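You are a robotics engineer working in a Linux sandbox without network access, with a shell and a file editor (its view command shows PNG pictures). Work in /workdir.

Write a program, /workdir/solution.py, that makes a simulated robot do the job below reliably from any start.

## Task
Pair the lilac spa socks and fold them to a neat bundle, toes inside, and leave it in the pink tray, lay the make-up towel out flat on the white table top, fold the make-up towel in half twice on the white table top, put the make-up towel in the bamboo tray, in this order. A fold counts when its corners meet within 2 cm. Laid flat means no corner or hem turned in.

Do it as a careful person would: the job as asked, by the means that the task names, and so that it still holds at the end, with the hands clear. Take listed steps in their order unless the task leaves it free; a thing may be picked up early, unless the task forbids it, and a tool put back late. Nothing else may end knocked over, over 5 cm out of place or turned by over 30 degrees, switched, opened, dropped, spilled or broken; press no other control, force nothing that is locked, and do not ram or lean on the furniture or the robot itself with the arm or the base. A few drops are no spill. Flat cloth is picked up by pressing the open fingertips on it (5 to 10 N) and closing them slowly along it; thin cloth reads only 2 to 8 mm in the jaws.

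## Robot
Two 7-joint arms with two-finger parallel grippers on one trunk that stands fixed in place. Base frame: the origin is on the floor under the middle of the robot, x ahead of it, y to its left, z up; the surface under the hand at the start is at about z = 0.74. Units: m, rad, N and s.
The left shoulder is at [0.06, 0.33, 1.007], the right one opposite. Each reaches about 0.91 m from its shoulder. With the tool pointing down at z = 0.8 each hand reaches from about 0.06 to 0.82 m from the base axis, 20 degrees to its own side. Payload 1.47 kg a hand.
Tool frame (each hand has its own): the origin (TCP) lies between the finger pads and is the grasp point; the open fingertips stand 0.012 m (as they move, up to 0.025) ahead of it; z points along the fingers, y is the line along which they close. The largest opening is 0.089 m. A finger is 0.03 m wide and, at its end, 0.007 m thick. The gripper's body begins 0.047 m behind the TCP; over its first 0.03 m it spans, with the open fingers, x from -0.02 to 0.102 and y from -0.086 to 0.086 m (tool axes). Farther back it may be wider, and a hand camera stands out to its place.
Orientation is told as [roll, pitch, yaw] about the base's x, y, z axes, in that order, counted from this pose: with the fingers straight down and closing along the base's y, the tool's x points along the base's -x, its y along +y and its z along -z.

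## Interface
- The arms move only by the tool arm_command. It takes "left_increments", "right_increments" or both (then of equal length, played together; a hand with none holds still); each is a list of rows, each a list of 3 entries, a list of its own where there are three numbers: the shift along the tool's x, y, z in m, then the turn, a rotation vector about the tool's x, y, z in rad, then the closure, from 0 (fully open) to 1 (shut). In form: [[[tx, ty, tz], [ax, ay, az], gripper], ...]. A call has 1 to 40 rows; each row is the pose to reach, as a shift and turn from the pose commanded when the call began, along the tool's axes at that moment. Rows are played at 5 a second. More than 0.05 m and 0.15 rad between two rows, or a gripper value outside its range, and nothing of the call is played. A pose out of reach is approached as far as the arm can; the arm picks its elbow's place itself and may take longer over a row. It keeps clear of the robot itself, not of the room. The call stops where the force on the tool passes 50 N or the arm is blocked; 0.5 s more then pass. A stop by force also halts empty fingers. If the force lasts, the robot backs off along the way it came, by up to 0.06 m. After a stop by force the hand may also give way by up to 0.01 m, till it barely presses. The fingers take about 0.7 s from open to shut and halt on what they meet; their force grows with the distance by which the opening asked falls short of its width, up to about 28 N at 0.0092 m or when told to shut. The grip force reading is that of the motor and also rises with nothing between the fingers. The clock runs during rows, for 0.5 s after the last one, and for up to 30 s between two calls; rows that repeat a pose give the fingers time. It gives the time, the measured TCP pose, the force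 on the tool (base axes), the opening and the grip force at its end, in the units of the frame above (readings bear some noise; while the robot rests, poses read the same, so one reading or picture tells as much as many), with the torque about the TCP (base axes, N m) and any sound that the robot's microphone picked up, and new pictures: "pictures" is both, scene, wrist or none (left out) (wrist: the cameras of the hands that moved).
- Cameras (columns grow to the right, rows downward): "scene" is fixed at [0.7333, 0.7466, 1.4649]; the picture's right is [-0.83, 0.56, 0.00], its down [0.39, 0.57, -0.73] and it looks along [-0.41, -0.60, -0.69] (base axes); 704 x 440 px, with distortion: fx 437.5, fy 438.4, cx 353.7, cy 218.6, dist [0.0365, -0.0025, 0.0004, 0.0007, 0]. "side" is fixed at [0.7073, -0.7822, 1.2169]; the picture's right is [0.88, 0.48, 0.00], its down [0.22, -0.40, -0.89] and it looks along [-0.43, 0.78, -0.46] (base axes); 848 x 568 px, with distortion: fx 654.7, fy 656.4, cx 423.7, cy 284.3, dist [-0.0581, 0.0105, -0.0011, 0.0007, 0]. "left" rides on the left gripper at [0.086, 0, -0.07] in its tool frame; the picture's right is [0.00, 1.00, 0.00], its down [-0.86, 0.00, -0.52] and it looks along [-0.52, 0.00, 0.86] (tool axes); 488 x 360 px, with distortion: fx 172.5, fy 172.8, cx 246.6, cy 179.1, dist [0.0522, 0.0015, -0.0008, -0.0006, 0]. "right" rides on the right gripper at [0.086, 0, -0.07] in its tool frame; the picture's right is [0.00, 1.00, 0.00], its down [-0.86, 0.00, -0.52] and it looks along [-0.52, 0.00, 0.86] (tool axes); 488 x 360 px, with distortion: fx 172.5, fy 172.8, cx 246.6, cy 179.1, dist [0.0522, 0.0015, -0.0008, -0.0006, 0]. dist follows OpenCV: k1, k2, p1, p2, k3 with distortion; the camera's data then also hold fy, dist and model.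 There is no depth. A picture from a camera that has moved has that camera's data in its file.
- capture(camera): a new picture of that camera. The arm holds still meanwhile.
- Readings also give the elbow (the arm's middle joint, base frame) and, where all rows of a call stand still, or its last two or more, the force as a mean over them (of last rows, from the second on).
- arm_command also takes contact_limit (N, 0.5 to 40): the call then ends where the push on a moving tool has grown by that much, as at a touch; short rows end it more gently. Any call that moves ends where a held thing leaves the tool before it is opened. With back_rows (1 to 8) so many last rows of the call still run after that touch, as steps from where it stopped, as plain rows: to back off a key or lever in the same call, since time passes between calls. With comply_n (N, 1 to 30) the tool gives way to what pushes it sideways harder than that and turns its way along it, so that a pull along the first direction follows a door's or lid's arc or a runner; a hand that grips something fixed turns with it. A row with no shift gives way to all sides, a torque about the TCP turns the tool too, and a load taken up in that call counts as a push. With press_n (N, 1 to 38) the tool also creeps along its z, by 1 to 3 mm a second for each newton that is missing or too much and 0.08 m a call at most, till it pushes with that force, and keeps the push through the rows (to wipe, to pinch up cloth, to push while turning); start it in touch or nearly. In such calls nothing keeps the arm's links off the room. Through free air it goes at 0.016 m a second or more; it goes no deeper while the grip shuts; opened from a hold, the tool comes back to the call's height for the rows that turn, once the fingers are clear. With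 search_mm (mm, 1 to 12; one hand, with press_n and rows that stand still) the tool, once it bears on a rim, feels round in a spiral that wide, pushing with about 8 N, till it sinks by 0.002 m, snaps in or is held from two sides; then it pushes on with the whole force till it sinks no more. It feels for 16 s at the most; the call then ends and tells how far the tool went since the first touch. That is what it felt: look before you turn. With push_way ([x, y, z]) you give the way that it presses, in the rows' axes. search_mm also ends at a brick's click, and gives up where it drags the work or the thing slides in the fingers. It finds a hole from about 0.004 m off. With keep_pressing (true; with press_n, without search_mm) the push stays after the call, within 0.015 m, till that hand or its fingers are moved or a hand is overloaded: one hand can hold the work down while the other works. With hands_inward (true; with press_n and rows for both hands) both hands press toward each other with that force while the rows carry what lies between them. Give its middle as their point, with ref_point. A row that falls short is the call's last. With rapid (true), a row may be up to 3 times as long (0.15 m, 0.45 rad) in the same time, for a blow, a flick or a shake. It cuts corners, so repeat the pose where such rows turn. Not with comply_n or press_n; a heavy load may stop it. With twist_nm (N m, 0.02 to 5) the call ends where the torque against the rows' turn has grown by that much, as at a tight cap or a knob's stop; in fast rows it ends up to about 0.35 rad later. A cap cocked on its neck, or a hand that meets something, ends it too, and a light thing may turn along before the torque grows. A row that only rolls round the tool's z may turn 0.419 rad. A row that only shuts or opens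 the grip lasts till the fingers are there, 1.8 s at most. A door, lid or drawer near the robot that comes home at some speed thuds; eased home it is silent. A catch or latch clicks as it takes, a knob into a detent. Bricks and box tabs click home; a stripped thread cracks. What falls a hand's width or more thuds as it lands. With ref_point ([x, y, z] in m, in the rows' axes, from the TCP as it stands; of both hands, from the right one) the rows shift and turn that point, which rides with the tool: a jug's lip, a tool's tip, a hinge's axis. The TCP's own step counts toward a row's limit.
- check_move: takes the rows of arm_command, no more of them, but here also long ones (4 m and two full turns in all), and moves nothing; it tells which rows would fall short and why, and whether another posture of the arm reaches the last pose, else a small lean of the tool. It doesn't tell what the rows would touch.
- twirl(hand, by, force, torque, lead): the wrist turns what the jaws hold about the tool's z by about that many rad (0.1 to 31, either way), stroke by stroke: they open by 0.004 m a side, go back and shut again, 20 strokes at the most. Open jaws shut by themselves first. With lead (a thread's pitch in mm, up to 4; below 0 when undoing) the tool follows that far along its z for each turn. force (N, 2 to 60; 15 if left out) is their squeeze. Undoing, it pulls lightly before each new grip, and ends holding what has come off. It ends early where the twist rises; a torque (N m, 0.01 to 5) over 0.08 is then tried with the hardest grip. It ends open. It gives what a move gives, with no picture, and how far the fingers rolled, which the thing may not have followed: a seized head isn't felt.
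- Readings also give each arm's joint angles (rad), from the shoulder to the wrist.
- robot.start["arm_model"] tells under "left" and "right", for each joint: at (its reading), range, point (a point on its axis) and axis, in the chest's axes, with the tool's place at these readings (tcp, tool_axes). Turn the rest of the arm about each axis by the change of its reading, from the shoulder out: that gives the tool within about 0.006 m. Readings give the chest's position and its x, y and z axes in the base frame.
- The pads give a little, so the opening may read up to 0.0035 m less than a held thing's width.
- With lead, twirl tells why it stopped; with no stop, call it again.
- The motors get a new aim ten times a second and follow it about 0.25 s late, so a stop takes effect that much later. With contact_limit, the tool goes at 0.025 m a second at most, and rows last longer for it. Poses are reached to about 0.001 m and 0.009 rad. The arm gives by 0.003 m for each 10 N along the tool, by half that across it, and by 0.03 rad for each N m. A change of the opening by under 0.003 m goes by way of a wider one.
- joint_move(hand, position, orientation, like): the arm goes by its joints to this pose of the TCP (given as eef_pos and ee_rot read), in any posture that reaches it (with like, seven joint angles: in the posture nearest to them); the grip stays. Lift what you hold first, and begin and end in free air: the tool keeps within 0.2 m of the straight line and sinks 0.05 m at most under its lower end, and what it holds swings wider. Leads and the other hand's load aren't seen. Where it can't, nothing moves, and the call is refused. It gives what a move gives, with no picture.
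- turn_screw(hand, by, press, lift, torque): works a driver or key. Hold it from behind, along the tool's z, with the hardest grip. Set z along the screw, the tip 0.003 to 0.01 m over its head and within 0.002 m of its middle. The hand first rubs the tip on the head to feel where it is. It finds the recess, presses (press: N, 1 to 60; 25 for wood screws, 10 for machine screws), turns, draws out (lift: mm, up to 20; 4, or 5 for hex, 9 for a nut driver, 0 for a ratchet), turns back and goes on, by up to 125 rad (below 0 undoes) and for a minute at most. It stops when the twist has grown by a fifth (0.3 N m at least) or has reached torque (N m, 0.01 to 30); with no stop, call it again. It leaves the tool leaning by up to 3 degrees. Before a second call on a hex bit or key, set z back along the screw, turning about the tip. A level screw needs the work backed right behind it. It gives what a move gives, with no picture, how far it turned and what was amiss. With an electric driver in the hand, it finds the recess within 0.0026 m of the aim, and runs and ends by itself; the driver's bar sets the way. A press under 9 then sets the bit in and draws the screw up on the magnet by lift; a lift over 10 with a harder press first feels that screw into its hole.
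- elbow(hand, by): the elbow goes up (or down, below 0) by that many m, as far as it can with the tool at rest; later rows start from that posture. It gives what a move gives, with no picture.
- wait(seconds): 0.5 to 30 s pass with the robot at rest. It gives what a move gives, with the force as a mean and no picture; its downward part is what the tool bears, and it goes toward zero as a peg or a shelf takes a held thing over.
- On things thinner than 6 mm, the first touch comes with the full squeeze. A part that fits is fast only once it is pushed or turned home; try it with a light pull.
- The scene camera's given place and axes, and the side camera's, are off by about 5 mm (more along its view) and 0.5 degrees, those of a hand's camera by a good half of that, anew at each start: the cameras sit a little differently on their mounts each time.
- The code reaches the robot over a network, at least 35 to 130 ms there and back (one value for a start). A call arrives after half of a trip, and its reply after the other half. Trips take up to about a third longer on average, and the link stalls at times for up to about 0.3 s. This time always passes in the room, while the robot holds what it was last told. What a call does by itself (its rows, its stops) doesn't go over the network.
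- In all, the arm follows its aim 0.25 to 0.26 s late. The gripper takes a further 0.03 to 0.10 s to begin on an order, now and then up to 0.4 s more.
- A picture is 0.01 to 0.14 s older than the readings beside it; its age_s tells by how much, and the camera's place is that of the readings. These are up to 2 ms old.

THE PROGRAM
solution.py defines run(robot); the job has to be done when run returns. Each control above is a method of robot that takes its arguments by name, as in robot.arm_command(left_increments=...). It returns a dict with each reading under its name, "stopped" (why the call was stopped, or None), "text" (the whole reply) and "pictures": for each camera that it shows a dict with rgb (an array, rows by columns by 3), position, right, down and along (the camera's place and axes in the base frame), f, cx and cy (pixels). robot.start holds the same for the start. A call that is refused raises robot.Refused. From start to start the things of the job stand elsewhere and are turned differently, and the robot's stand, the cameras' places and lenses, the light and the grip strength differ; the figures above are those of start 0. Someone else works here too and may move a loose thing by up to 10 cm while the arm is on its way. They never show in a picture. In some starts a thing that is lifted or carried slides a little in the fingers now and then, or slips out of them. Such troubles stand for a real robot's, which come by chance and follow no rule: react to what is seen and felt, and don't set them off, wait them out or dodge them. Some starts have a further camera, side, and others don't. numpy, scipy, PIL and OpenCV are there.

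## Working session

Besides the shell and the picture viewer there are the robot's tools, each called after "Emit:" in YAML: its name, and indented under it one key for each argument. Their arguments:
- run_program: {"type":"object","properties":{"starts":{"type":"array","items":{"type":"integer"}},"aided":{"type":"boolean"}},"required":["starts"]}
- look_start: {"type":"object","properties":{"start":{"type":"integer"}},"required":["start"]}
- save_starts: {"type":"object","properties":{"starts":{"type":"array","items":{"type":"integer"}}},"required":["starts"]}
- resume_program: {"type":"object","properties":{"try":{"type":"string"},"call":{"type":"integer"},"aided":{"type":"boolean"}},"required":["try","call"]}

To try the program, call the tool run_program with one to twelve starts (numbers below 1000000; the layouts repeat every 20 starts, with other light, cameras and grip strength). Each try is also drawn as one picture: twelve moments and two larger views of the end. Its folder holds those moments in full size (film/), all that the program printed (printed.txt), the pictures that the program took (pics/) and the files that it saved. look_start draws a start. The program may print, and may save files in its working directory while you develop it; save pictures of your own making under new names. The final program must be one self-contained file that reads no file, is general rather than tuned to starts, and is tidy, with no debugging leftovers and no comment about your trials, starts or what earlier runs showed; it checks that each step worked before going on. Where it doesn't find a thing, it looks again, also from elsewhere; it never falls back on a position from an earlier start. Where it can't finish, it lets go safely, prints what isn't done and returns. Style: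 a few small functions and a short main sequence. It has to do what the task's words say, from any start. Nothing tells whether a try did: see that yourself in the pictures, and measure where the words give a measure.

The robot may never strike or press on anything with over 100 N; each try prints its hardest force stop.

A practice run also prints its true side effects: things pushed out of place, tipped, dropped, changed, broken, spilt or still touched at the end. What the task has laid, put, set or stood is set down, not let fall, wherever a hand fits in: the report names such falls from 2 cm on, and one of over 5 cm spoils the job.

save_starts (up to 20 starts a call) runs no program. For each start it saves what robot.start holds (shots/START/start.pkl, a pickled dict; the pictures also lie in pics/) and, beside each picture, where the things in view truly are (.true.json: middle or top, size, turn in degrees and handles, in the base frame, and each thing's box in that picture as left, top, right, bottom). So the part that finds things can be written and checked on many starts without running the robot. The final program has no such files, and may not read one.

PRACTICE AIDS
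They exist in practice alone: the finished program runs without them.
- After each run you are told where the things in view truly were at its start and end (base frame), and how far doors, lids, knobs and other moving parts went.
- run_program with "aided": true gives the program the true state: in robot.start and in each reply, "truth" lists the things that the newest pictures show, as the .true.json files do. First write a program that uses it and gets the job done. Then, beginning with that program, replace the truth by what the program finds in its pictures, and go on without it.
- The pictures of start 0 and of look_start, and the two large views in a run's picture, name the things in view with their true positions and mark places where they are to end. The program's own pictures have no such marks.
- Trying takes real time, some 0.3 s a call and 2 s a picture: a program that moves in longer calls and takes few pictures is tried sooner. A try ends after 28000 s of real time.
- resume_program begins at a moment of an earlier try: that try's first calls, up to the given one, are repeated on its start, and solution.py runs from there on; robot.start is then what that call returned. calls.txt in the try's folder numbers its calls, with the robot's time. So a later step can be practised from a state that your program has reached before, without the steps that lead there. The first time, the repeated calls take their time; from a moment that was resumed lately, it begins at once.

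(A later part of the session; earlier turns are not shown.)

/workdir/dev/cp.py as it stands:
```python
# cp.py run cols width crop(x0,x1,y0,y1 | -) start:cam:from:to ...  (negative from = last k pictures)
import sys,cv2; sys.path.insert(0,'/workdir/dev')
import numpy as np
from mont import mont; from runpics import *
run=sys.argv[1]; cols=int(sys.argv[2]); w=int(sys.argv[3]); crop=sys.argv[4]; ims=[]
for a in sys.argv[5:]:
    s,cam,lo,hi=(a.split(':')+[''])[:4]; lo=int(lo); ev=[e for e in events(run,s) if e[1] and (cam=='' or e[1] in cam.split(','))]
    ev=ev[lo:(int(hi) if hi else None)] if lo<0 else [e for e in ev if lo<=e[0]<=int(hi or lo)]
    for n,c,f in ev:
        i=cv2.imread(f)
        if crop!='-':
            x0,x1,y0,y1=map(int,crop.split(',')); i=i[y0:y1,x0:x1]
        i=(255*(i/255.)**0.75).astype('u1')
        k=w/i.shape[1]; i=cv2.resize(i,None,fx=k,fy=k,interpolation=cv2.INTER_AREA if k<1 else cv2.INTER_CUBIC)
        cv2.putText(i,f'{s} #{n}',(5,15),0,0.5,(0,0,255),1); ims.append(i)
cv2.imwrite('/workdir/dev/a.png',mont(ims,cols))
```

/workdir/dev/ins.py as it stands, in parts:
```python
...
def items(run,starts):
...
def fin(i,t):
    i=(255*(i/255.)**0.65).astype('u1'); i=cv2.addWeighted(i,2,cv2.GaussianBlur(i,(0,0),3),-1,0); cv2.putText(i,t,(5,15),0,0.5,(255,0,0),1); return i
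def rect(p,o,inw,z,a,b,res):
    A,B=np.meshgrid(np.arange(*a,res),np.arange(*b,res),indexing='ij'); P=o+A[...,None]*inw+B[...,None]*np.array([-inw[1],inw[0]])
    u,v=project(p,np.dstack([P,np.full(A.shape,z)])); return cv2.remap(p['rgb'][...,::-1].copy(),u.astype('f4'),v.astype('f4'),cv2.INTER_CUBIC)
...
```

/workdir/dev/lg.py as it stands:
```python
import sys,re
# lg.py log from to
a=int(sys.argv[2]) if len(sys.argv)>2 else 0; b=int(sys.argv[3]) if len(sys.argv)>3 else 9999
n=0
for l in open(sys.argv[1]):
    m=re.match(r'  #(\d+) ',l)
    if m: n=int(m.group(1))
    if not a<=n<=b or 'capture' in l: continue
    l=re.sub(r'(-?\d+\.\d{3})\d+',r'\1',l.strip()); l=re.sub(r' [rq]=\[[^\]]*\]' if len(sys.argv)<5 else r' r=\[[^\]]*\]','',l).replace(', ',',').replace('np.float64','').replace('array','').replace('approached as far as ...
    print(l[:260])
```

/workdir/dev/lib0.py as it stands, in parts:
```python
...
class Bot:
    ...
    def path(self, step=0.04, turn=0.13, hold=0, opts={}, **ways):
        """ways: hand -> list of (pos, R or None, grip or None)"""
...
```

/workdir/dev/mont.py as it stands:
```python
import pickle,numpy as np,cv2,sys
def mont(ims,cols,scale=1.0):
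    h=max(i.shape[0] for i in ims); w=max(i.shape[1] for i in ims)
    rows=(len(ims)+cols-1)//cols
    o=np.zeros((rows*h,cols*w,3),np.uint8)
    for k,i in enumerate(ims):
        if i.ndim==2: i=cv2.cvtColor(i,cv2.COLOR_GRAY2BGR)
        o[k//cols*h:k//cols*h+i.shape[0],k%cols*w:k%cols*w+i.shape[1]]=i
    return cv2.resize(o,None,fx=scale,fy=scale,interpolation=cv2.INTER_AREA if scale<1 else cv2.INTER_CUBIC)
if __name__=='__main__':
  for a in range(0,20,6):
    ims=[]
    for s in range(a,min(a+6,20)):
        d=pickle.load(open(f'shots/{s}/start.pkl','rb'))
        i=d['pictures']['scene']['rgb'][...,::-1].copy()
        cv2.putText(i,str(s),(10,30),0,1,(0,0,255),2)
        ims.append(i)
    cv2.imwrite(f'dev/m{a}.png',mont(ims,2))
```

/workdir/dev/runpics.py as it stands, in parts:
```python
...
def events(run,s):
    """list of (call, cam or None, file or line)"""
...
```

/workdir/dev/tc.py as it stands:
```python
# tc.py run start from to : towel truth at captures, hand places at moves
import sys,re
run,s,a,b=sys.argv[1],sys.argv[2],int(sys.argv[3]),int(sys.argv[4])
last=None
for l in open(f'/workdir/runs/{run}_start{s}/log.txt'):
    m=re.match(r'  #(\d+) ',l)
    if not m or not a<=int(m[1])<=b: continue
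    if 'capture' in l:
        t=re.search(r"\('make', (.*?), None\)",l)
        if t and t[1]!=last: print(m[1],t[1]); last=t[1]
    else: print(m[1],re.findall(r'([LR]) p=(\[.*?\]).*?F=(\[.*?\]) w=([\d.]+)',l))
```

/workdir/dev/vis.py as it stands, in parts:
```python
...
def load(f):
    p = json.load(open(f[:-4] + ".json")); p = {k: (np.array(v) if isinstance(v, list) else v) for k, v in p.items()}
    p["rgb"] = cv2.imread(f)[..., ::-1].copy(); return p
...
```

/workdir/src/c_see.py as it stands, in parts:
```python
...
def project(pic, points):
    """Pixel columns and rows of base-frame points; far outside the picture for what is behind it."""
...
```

View /workdir/dev/a.png

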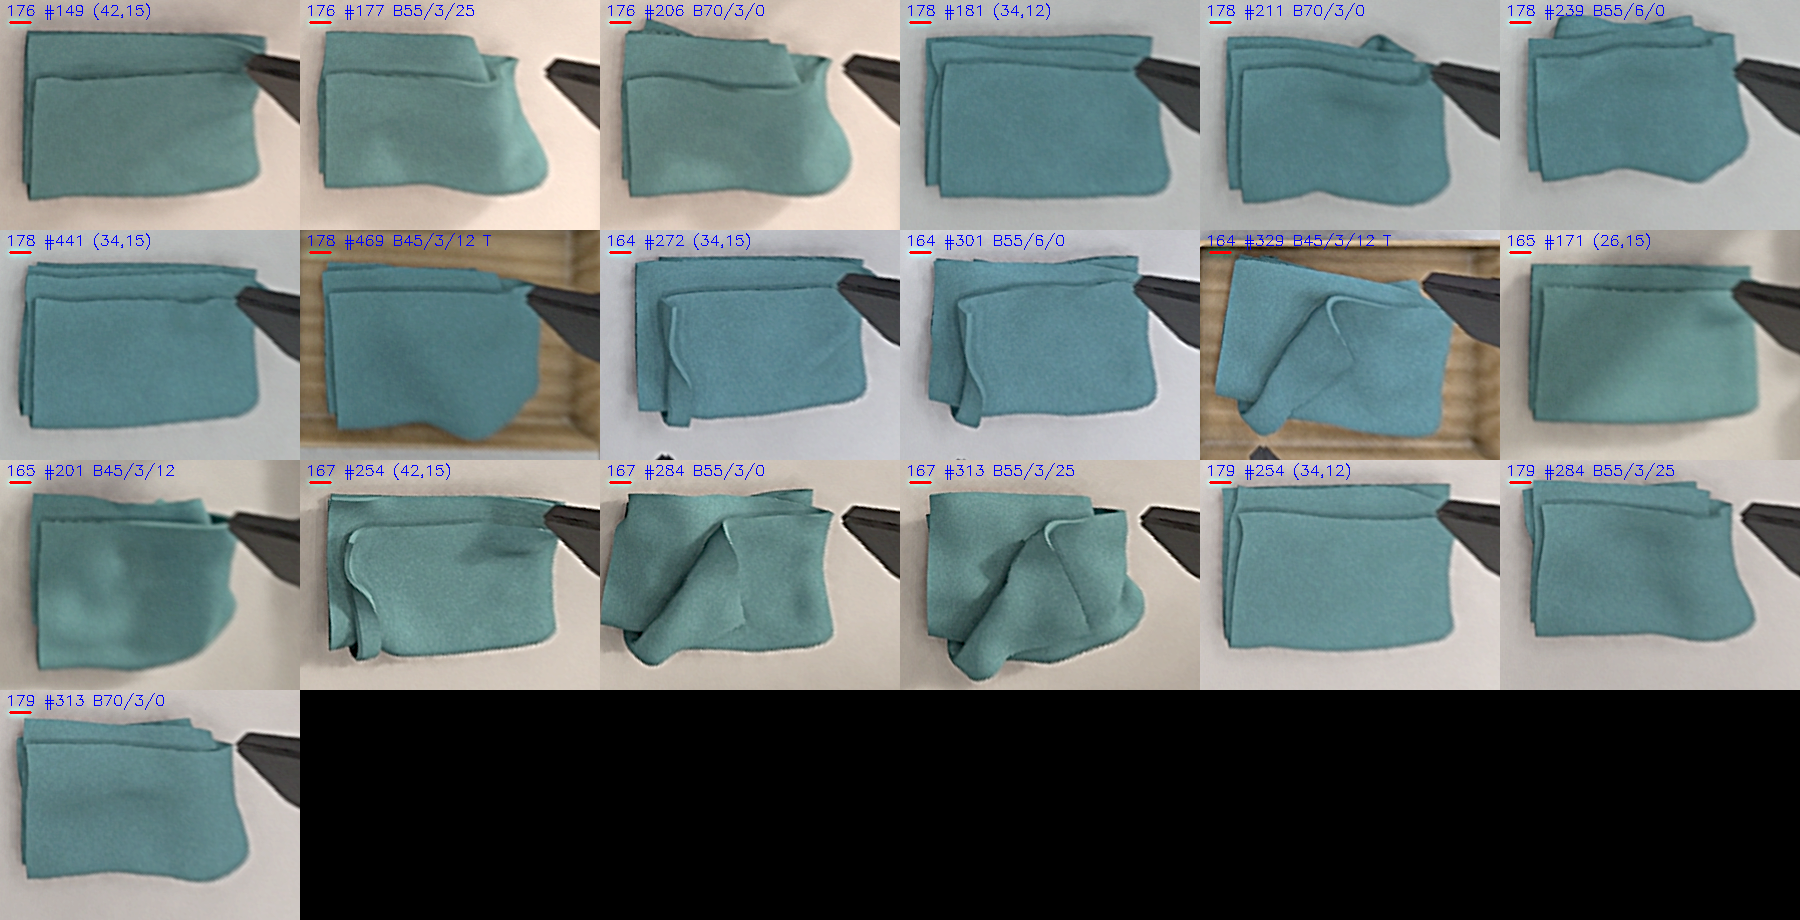

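```bash
cd /workdir && cat dev/d1.py; for s in 161 164 167 168 170 165 179 176; do echo == $s; grep -nE "^(LOOK|FOLD|SIGHT|MISHAP)" runs/018_start$s/log.txt | cut -c1-130 | head -40 | grep -B5 -A2 FOLD | head -20; done
```

```text
# side view of the free edge after fold 1
import sys,re; sys.path.insert(0,'/workdir/dev')
from vis import *; from mont import mont; from runpics import *
run=sys.argv[1]; ims=[]
for s in sys.argv[3:]:
    last=None; k=0
    lines={int(m[1]):l for l in open(f'/workdir/runs/{run}_start{s}/log.txt') if (m:=re.match(r'  #(\d+) capture',l))}
    seen=set()
    for n,c,l in events(run,s):
        if c=='side': last=(n,l)
        elif not c and re.match(r'LOOK \d+ 1 0\.0[67]',l) and last[0] not in seen and k<2:
            seen.add(last[0]); k+=1
            t=eval(re.search(r"\('make', (.*?), None\)",lines[last[0]])[1]); C=np.array(sorted(t[1],key=lambda p:p[1])[:2])
            p=load(last[1])
            if p['position'][1]>0: continue
            P=C.mean(0); u,v=project(p,P); r=int(0.17*p['f']/np.linalg.norm(P-p['position']))
            i=cv2.getRectSubPix(np.ascontiguousarray(p['rgb'][...,::-1]),(2*r,int(0.8*r)),(float(u),float(v)))
            i=cv2.resize(i,(900,360),interpolation=cv2.INTER_CUBIC); i=(255*(i/255.)**0.55).astype('u1'); i=cv2.addWeighted(i,2,cv2.GaussianBlur(i,(0,0),3),-1,0); cv2.putText(i,f'{s} #{last[0]}',(5,15),0,0.5,(0,0,255),1); ims.append(i)
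print(len(ims))
cv2.imwrite('/workdir/dev/a.png',mont(ims[:10],int(sys.argv[2])))
== 161
65:LOOK M
93:LOOK 77 0 0.1232 0.446 0.299 0.92 [(65, 13), (93, 3), (85, 4), (84, 5)]
122:LOOK 98 0 0.1296 0.452 0.298 0.96 [(87, 2), (88, 4), (90, 3), (90, 3)]
130:SIGHT [[0.4599, 0.3025, 0.9594], [0.46, 0.302, 0.9611]]
155:LOOK 124 1 0.0654 0.299 0.225 0.97 [(98, 2), (101, 2), (90, 2), (95, 2)]
156:FOLD (0.034, 0.015)
162:SIGHT [[0.304, 0.236, 0.9589], [0.3044, 0.2286, 0.9703]]
199:LOOK 161 2 0.0336 0.225 0.154 0.96 [(93, 4), (106, 2), (94, 5), (85, 3)]
--
349:LOOK M
378:LOOK 313 0 0.1253 0.444 0.299 0.94 [(84, 5), (88, 4), (102, 1), (83, 2)]
408:LOOK 334 0 0.1288 0.45 0.298 0.96 [(98, 1), (88, 4), (88, 2), (91, 2)]
416:SIGHT [[0.4561, 0.3032, 0.9591], [0.4579, 0.3038, 0.9564]]
441:LOOK 360 1 0.0655 0.294 0.231 0.96 [(96, 1), (87, 4), (85, 3), (103, 2)]
442:FOLD (0.026, 0.015)
448:SIGHT [[0.3002, 0.2394, 0.9634], [0.3002, 0.2372, 0.9665]]
484:LOOK 396 2 0.0341 0.226 0.152 0.99 [(90, 5), (90, 5), (96, 4), (85, 2)]
== 164
193:LOOK M
221:LOOK 182 0 0.1249 0.45 0.293 0.95 [(102, 1), (96, 3), (90, 3), (91, 5)]
251:LOOK 203 0 0.1291 0.454 0.298 0.95 [(81, 5), (97, 1), (93, 3), (90, 2)]
259:SIGHT [[0.4506, 0.2985, 0.953], [0.452, 0.298, 0.9509]]
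284:LOOK 229 1 0.0657 0.304 0.225 0.96 [(103, 2), (98, 2), (93, 0), (85, 5)]
285:FOLD (0.034, 0.015)
291:SIGHT [[0.3061, 0.232, 0.946], [0.3043, 0.2244, 0.9666]]
327:LOOK 265 2 0.033 0.225 0.155 0.95 [(91, 3), (123, 1), (88, 4), (84, 5)]
== 167
166:LOOK M
194:LOOK 163 0 0.1209 0.448 0.3 0.9 [(94, 4), (91, 3), (85, 6), (27, 18)]
223:LOOK 184 0 0.1268 0.452 0.297 0.95 [(94, 2), (86, 4), (88, 4), (91, 0)]
231:SIGHT [[0.4552, 0.3004, 0.9474], [0.456, 0.3034, 0.9404]]
256:LOOK 210 1 0.0627 0.296 0.217 0.98 [(90, 4), (97, 2), (84, 1), (108, 1)]
257:FOLD (0.042, 0.015)
263:SIGHT [[0.3002, 0.2314, 0.9614], [0.3, 0.232, 0.9561]]
300:LOOK 247 2 0.0323 0.218 0.154 0.96 [(84, 7), (111, 3), (103, 1), (102, 2)]
== 168
107:LOOK 90 0 0.1259 0.446 0.3 0.94 [(80, 6), (100, 1), (85, 4), (93, 3)]
137:LOOK 111 0 0.1194 0.452 0.277 0.95 [(87, 0), (82, 6), (88, 4), (90, 4)]
166:LOOK 132 0 0.1281 0.447 0.298 0.96 [(86, 4), (90, 4), (88, 4), (94, 3)]
175:SIGHT [[0.4481, 0.2989, 0.9631], [0.448, 0.298, 0.9656]]
200:LOOK 159 1 0.0668 0.298 0.23 0.97 [(99, 4), (91, 3), (91, 3), (92, 2)]
201:FOLD (0.026, 0.015)
207:SIGHT [[0.2999, 0.2334, 0.9709], [0.3, 0.232, 0.9755]]
244:LOOK 196 2 0.0364 0.228 0.178 0.9 [(89, 7), (104, 6), (131, 0), (87, 7), (93, 3)]
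--
432:LOOK 350 0 0.0779 0.5 0.249 0.63 [(85, 3), (91, 4), (96, 3), (85, 4)]
477:LOOK M
505:LOOK 410 0 0.1259 0.447 0.296 0.95 [(96, 3), (96, 3), (96, 1), (81, 7)]
514:SIGHT [[0.4482, 0.2975, 0.95], [0.4487, 0.2988, 0.9496]]
539:LOOK 437 1 0.0657 0.297 0.229 0.97 [(88, 3), (94, 3), (92, 2), (100, 1)]
540:FOLD (0.042, 0.015)
546:SIGHT [[0.2969, 0.2343, 0.9767], [0.2979, 0.2315, 0.9703]]
== 170
65:LOOK M
93:LOOK 77 0 0.1176 0.442 0.299 0.89 [(55, 1), (97, 3), (91, 1), (87, 3)]
122:LOOK 98 0 0.1279 0.45 0.3 0.95 [(82, 6), (90, 3), (87, 4), (94, 2)]
130:SIGHT [[0.454, 0.3015, 0.9521], [0.4559, 0.3064, 0.9391]]
155:LOOK 124 1 0.0673 0.309 0.238 0.92 [(114, 0), (82, 7), (86, 1), (81, 3)]
156:FOLD (0.042, 0.015)
162:SIGHT [[0.3132, 0.244, 0.9149], [0.312, 0.24, 0.921]]
198:LOOK 160 2 0.0348 0.238 0.16 0.91 [(113, 1), (90, 4), (94, 4), (83, 4)]
--
355:LOOK 291 0 0.0529 0.442 0.21 0.57 [(50, 7), (89, 4), (72, 8), (71, 4)]
400:LOOK M
428:LOOK 351 0 0.1275 0.456 0.296 0.94 [(84, 6), (90, 2), (90, 2), (82, 3)]
436:SIGHT [[0.4627, 0.2992, 0.9399], [0.4657, 0.3008, 0.9352]]
461:LOOK 377 1 0.0644 0.302 0.225 0.95 [(99, 5), (97, 2), (95, 1), (95, 1)]
462:FOLD (0.034, 0.012)
469:SIGHT [[0.3062, 0.2325, 0.9419], [0.305, 0.2261, 0.958]]
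505:LOOK 414 2 0.0337 0.224 0.158 0.95 [(91, 7), (109, 2), (96, 3), (100, 3)]
== 165
21:LOOK 18 0 0.0347 0.234 0.206 0.72 [(133, 1), (43, 22), (61, 9), (127, 3), (94, 6), (141, 0), (118, 5), (106, 2)]
90:LOOK M
119:LOOK 101 0 0.1261 0.453 0.299 0.93 [(91, 3), (86, 4), (94, 3), (88, 6)]
127:SIGHT [[0.4509, 0.2987, 0.9312], [0.4529, 0.2992, 0.9273]]
152:LOOK 127 1 0.0676 0.302 0.23 0.97 [(90, 4), (93, 5), (89, 2), (97, 1)]
153:FOLD (0.026, 0.015)
159:SIGHT [[0.3027, 0.2338, 0.9644], [0.3006, 0.2321, 0.9772]]
196:LOOK 164 2 0.0349 0.23 0.156 0.97 [(94, 1), (90, 5), (103, 1), (92, 4)]
== 179
176:LOOK 142 0 0.1087 0.445 0.257 0.95 [(75, 9), (95, 2), (96, 2), (84, 3)]
206:LOOK 164 0 0.1241 0.443 0.294 0.95 [(86, 2), (86, 4), (90, 2), (90, 4)]
235:LOOK 185 0 0.1257 0.445 0.292 0.97 [(94, 3), (93, 1), (90, 3), (87, 4)]
243:SIGHT [[0.4551, 0.299, 0.9682], [0.4576, 0.299, 0.9629]]
268:LOOK 211 1 0.0628 0.29 0.224 0.97 [(97, 1), (90, 3), (90, 1), (94, 2)]
269:FOLD (0.034, 0.012)
275:SIGHT [[0.3002, 0.2397, 0.9541], [0.2999, 0.2348, 0.9709]]
311:LOOK 247 2 0.0335 0.222 0.155 0.97 [(88, 3), (90, 7), (105, 1), (84, 6)]
== 176
21:LOOK 18 0 0.0335 0.237 0.198 0.71 [(4, 403), (100, 0), (111, 4), (145, 6), (121, 4), (91, 4)]
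66:LOOK M
95:LOOK 79 0 0.1281 0.452 0.295 0.96 [(87, 3), (88, 2), (94, 3), (86, 3)]
103:SIGHT [[0.4561, 0.3012, 0.9653], [0.456, 0.3035, 0.9618]]
128:LOOK 105 1 0.063 0.296 0.22 0.97 [(90, 5), (85, 2), (93, 1), (99, 1)]
129:FOLD (0.042, 0.015)
136:SIGHT [[0.3066, 0.2352, 0.963], [0.3065, 0.2335, 0.9614]]
172:LOOK 142 2 0.0333 0.22 0.159 0.95 [(95, 5), (87, 4), (96, 5), (96, 1)]
```

```bash
cd /workdir && python dev/d1.py 018 2 164 165 167 179
```

```text
4
```

View /workdir/dev/a.png

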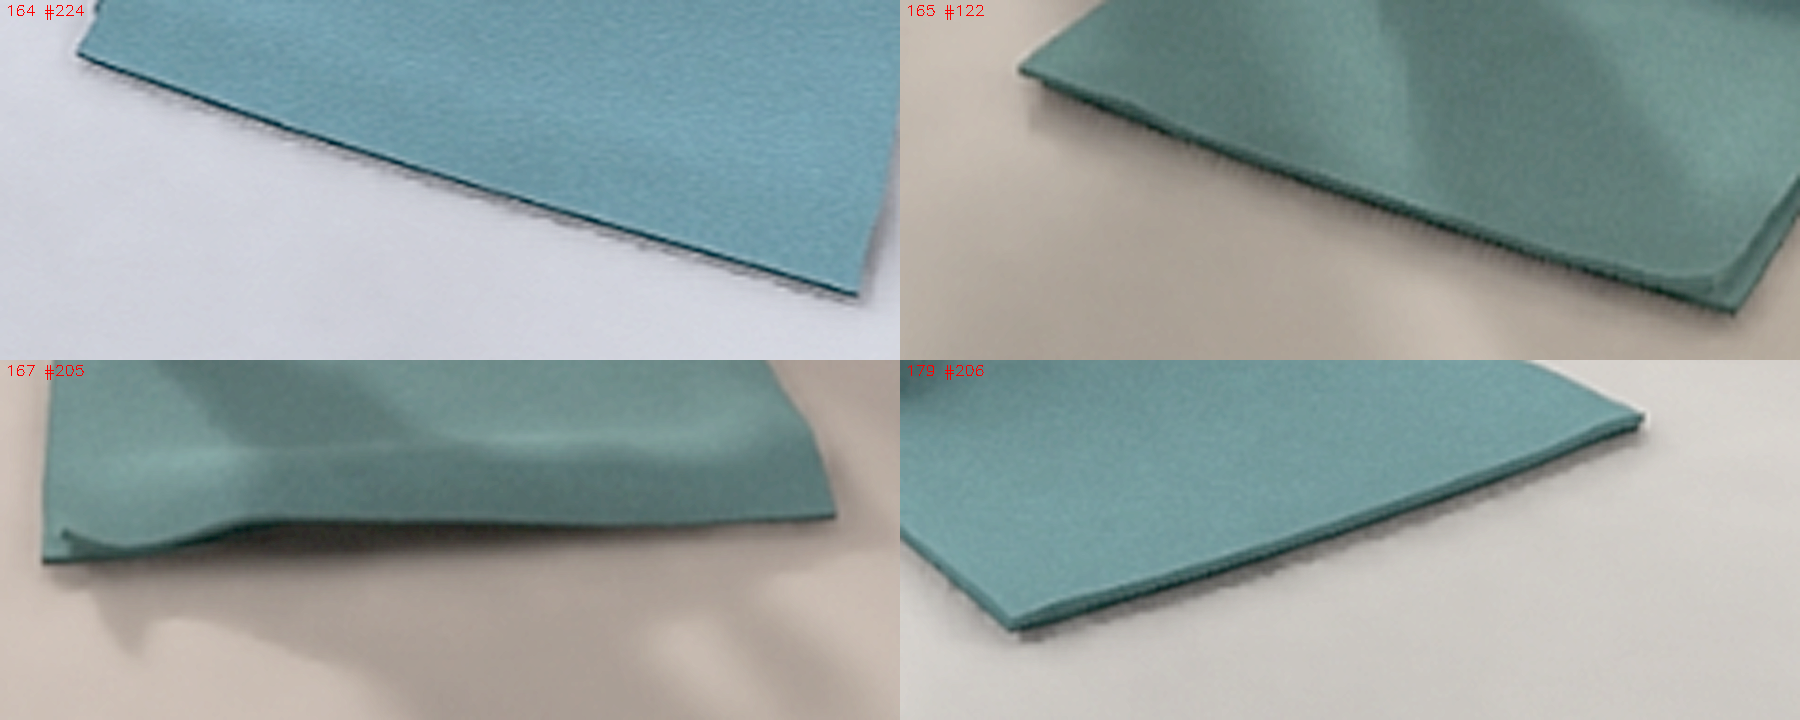

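```bash
cd /workdir && python dev/lg.py runs/018_start167/log.txt 190 210 | cut -c1-200; python dev/tc.py 018 167 190 210 | grep -v "'L'" | cut -c1-300; python dev/tc.py 018 165 105 127 | grep -v "'L'" | cut -c1-300;  python dev/cp.py 018 3 640 - 167:side:198:206 164:side:217:225 161:side:112:120 170:side:365:373
```

```text
SIGHT [[0.455,0.300,0.947],[0.456,0.303,0.940]]
#191 [364.4|5] arm 11  L p=[0.637,-0.053,0.871] F=[0.4,0.1,0.0] w=0.049 g=0.0 R p=[0.378,-0.054,0.867] F=[0.0,0.2,-0.2] w=0.049 g=0.0
UNMOVED left 0.003
UNMOVED right 0.003
#194 [366.6|4] arm 5  L p=[0.639,-0.055,0.768] F=[-0.2,-0.2,1.7] w=0.049 g=0.3 R p=[0.375,-0.050,0.771] F=[-0.1,0.2,0.4] w=0.049 g=0.0
#195 [368.0|6] arm 4 {'press_n': 6} L p=[0.639,-0.055,0.766] F=[-1.2,1.2,6.0] w=0.049 g=0.4 R p=[0.376,-0.051,0.766] F=[-2.1,-0.6,6.0] w=0.050 g=1.4
THICK 0.004 0.0 [-0.  0.]
THICK 0.004 0.0 [-0.  0.]
#196 [375.4|33] arm 9 {'press_n': 6} L p=[0.640,-0.055,0.768] F=[-0.7,2.1,5.6] w=0.007 g=4.5 R p=[0.376,-0.049,0.769] F=[-0.7,0.6,6.2] w=0.007 g=3.1
#197 [376.9|8] arm 2  L p=[0.638,-0.054,0.775] F=[-0.5,-0.1,-0.8] w=0.004 g=28.2 R p=[0.377,-0.051,0.778] F=[0.8,0.6,0.2] w=0.004 g=26.6
#201 [380.0|18] arm 10  L p=[0.632,-0.053,1.034] F=[0.3,0.0,-0.5] w=0.004 g=28.0 R p=[0.378,-0.050,1.031] F=[0.7,0.3,-0.6] w=0.004 g=26.6
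#202 [382.2|18] arm 8  L p=[0.667,-0.216,1.020] F=[-0.1,0.7,0.0] w=0.004 g=28.3 R p=[0.413,-0.215,1.022] F=[1.4,0.3,0.3] w=0.004 g=27.0
#204 [386.2|25] arm 16  L p=[0.671,0.085,0.773] F=[-0.4,0.9,1.9] w=0.004 g=27.6 R p=[0.414,0.087,0.772] F=[0.3,-1.5,1.6] w=0.004 g=26.3
#206 [388.9|10] arm 9  L p=[0.671,0.117,0.892] F=[0.4,0.0,-0.6] w=0.03 g=0.1 R p=[0.416,0.122,0.892] F=[0.0,-0.3,-0.5] w=0.030 g=0.1
#207 [391.9|4] arm 11  L p=[0.422,0.142,1.177] F=[-1.0,-1.1,1.1] w=0.088 g=0.0 R p=[0.421,-0.200,1.179] F=[-0.6,0.1,0.0] w=0.088 g=0.0
#208 [392.7|1] arm 1  L p=[0.422,0.139,1.179] F=[-0.8,-0.4,0.4] w=0.088 g=0.0 R p=[0.423,-0.199,1.178] F=[-0.4,-0.6,0.1] w=0.088 g=0.0
LOOK 210 1 0.062 0.296 0.217 0.98 [(90,4),(97,2),(84,1),(108,1)]
FOLD (0.042,0.015)
190 [0.501, -0.049, 0.743], [[0.354, 0.171, 0.758], [0.349, -0.269, 0.754], [0.642, -0.28, 0.743], [0.639, 0.176, 0.743]], 0.759
198 [0.504, -0.051, 0.744], [[0.354, 0.158, 0.746], [0.353, -0.253, 0.754], [0.648, -0.262, 0.743], [0.651, 0.153, 0.743]], 0.768
203 [0.542, -0.228, 0.897], [[0.393, -0.196, 0.793], [0.399, -0.237, 0.981], [0.685, -0.246, 0.991], [0.686, -0.197, 0.797]], 1.015
205 [0.541, -0.024, 0.748], [[0.4, 0.084, 0.762], [0.391, -0.128, 0.743], [0.69, -0.131, 0.743], [0.684, 0.083, 0.763]], 0.767
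209 [0.541, -0.024, 0.748], [[0.402, 0.085, 0.773], [0.391, -0.128, 0.743], [0.69, -0.131, 0.743], [0.684, 0.092, 0.754]], 0.773
107 [0.503, -0.142, 0.743], [[0.337, -0.355, 0.743], [0.62, -0.371, 0.751], [0.655, 0.082, 0.743], [0.363, 0.079, 0.752]], 0.752
115 [0.506, -0.145, 0.744], [[0.342, -0.347, 0.743], [0.635, -0.353, 0.751], [0.661, 0.06, 0.743], [0.366, 0.059, 0.752]], 0.77
120 [0.524, -0.257, 0.892], [[0.38, -0.228, 0.794], [0.368, -0.28, 0.795], [0.662, -0.286, 0.791], [0.672, -0.233, 0.787]], 1.015
122 [0.539, -0.049, 0.746], [[0.38, -0.15, 0.748], [0.685, -0.157, 0.744], [0.691, 0.051, 0.759], [0.401, 0.067, 0.765]], 0.766
126 [0.539, -0.049, 0.746], [[0.38, -0.15, 0.748], [0.685, -0.157, 0.744], [0.69, 0.062, 0.754], [0.401, 0.074, 0.759]], 0.759
```

View /workdir/dev/a.png

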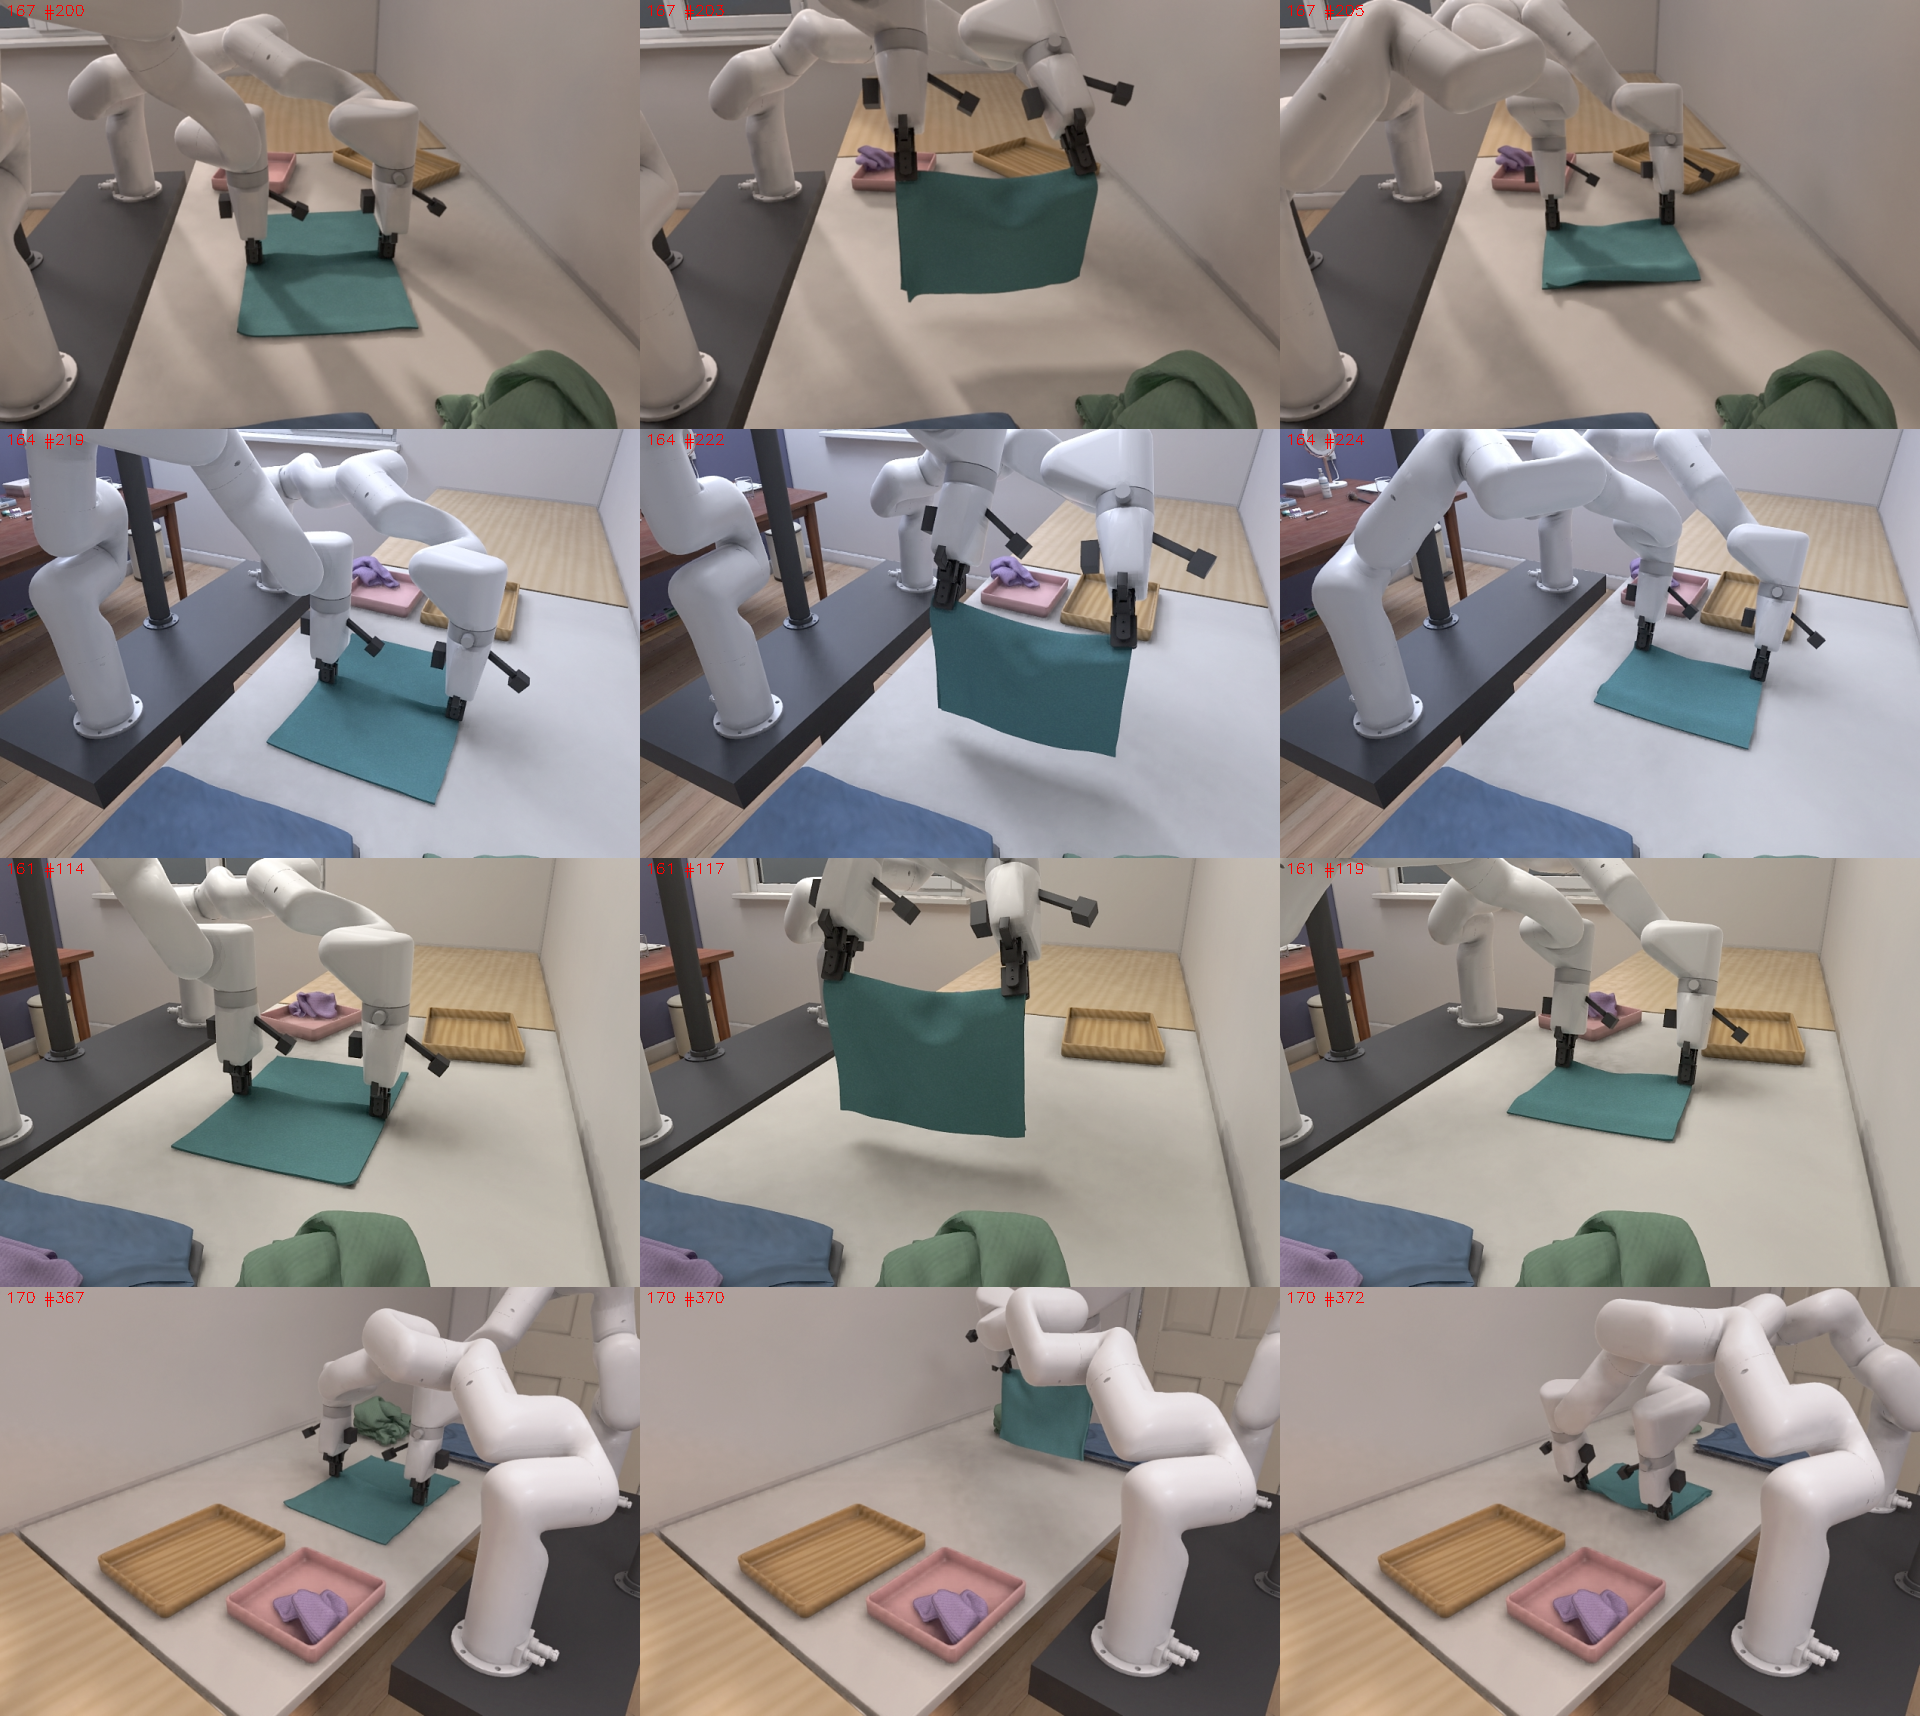

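```bash
cd /workdir && cat > dev/z1.py <<'E'
# z1.py run start:n ... : zoomed top (rectified), diag and low views
import sys; sys.path.insert(0,'/workdir/dev')
from ins import *
run=sys.argv[1]; ims=[]
for a in sys.argv[2:]:
    s,n=a.split(':')
    for d in items(run,[s]):
        if d['n']!=int(n): continue
        for k,f in enumerate(d['pics']):
            p=load(f)
            if k==0:
                i=rect(p,d['pt'],d['inw'],0.752,(-0.02,0.05),(-0.02,0.06),0.00025)[:280,:320]
                for t in range(0,320,40): cv2.line(i,(t,272),(t,280),(0,0,255),1); cv2.line(i,(0,t),(8,t),(0,0,255),1)
            else:
                u,v=project(p,np.array([*(d['pt']+0.012*d['inw']),0.75])); i=cv2.resize(cv2.getRectSubPix(np.ascontiguousarray(p['rgb'][...,::-1]),(80,70),(float(u),float(v))),None,fx=4,fy=4,interpolation=cv2.INTER_CUBIC)
            ims.append(fin(i,f"{s} #{n} {d['fold']}"))
cv2.imwrite('/workdir/dev/a.png',mont(ims,6))
E
python dev/z1.py 018 161:403 165:171 175:171 173:436 171:444 171:167 178:181 179:254 178:441 175:399
```

```text
(no output)
```

View /workdir/dev/a.png

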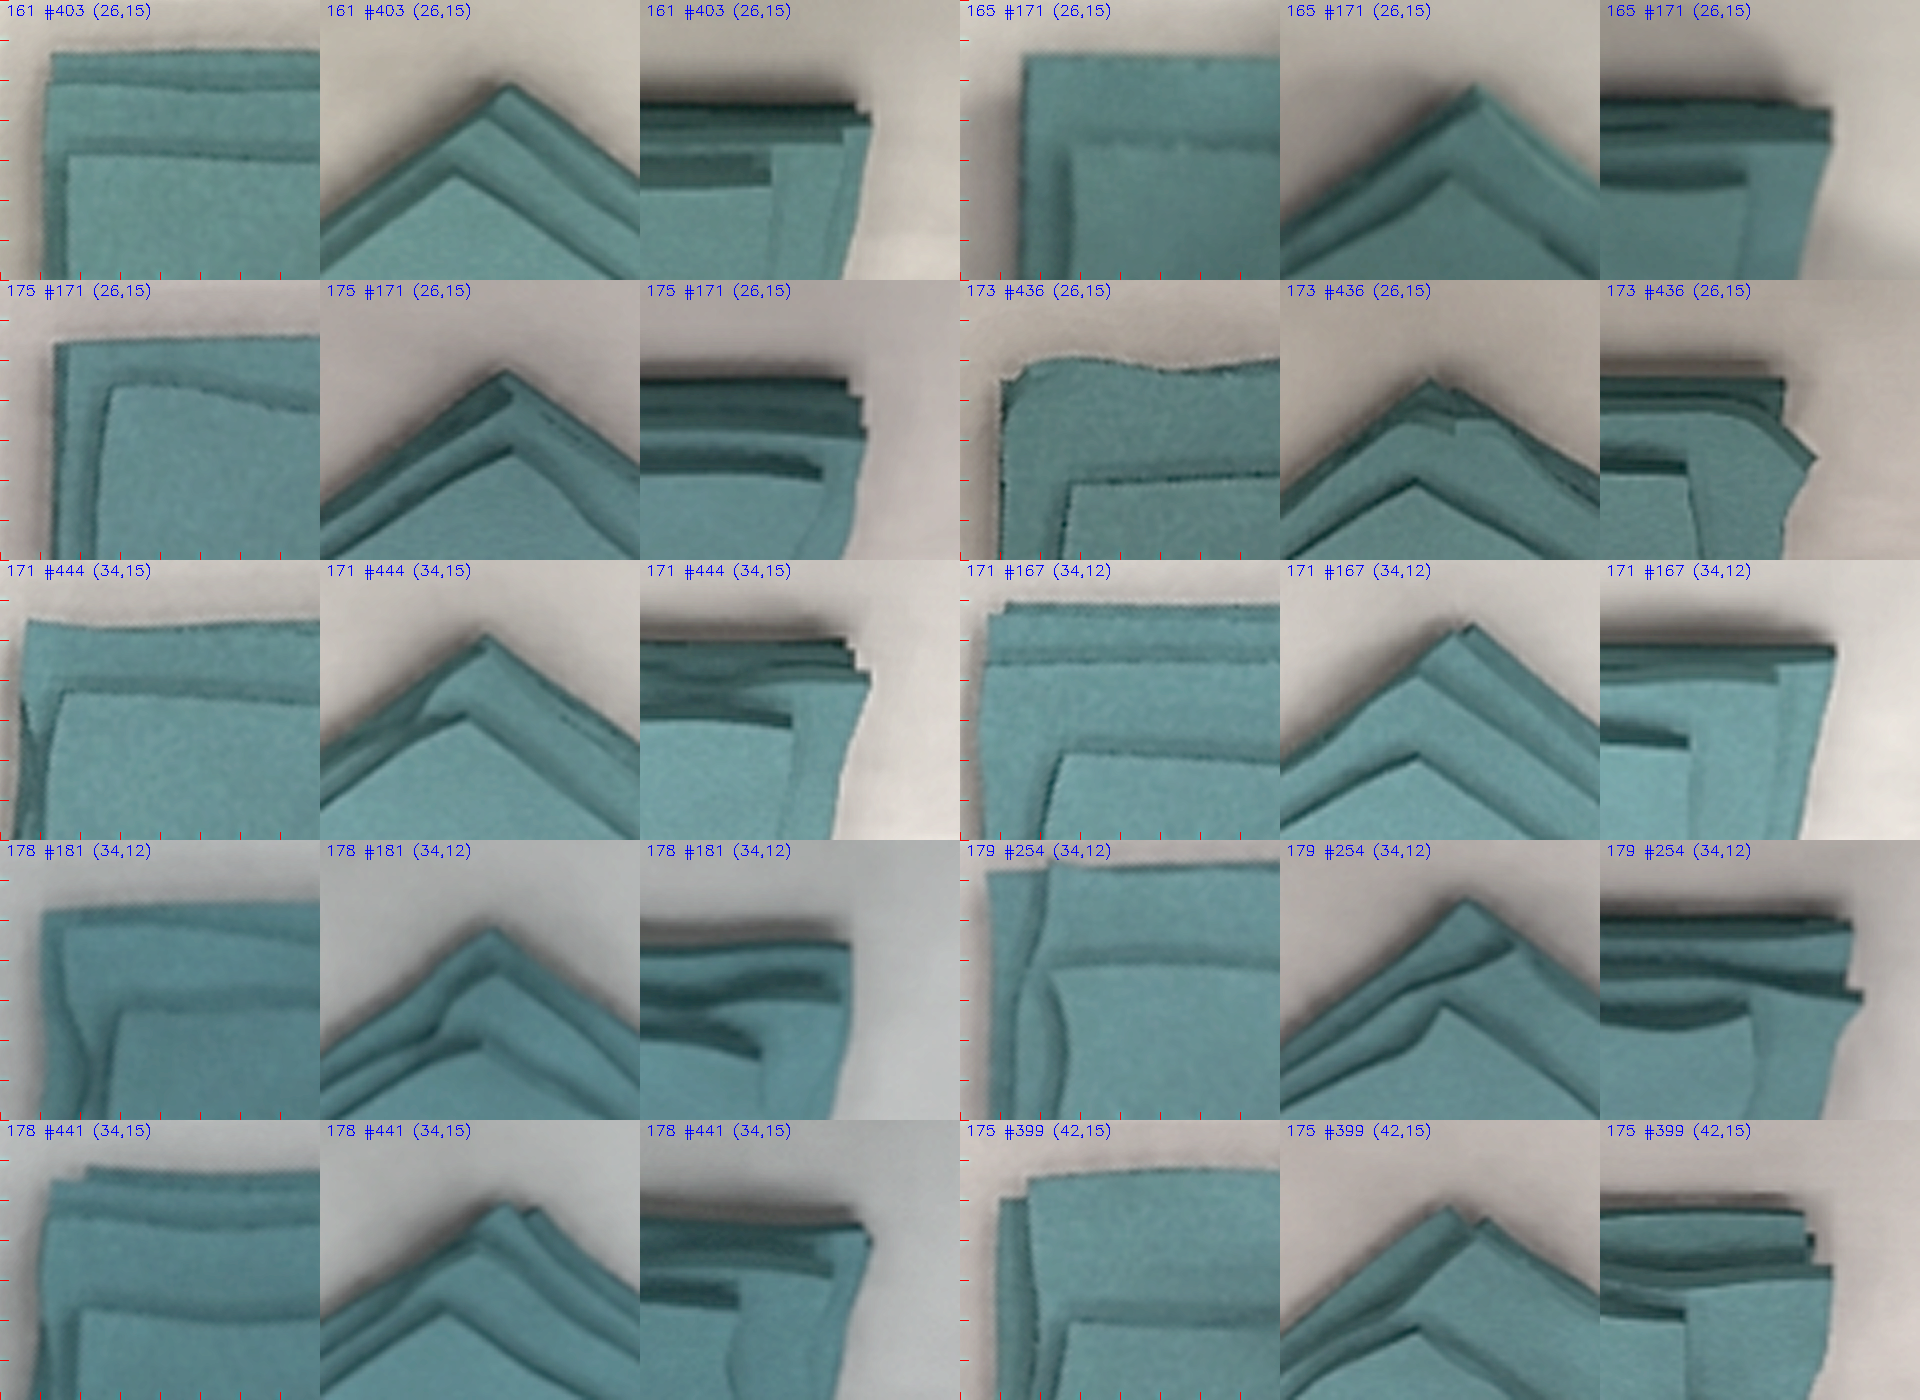

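```bash
cd /workdir && cat > dev/z2.py <<'E'
# z2.py run start:n ... : right-hand pictures of the fold before inspection n
import sys; sys.path.insert(0,'/workdir/dev')
from ins import *
run=sys.argv[1]; ims=[]
for a in sys.argv[2:]:
    s,n=a.split(':'); R=[]
    for m,c,l in events(run,s):
        if m>int(n): break
        if not c and l.startswith('FOLD'): R=[]
        if c=='right': R.append((m,l))
    for k,(m,f) in enumerate(R[:5]):
        p=load(f); im=np.ascontiguousarray(p['rgb'][...,::-1])
        c={0:(246,165),1:(246,195),2:(246,200),3:(246,200),4:(246,195)}[k]
        w=(96,84) if k!=2 else (128,112)
        i=cv2.resize(cv2.getRectSubPix(im,w,c),(380,332),interpolation=cv2.INTER_CUBIC)
        ims.append(fin(i,f"{s} #{m}"))
cv2.imwrite('/workdir/dev/a.png',mont(ims,5))
E
python dev/z2.py 018 161:403 165:171 175:171 173:436 171:167
```

```text
(no output)
```

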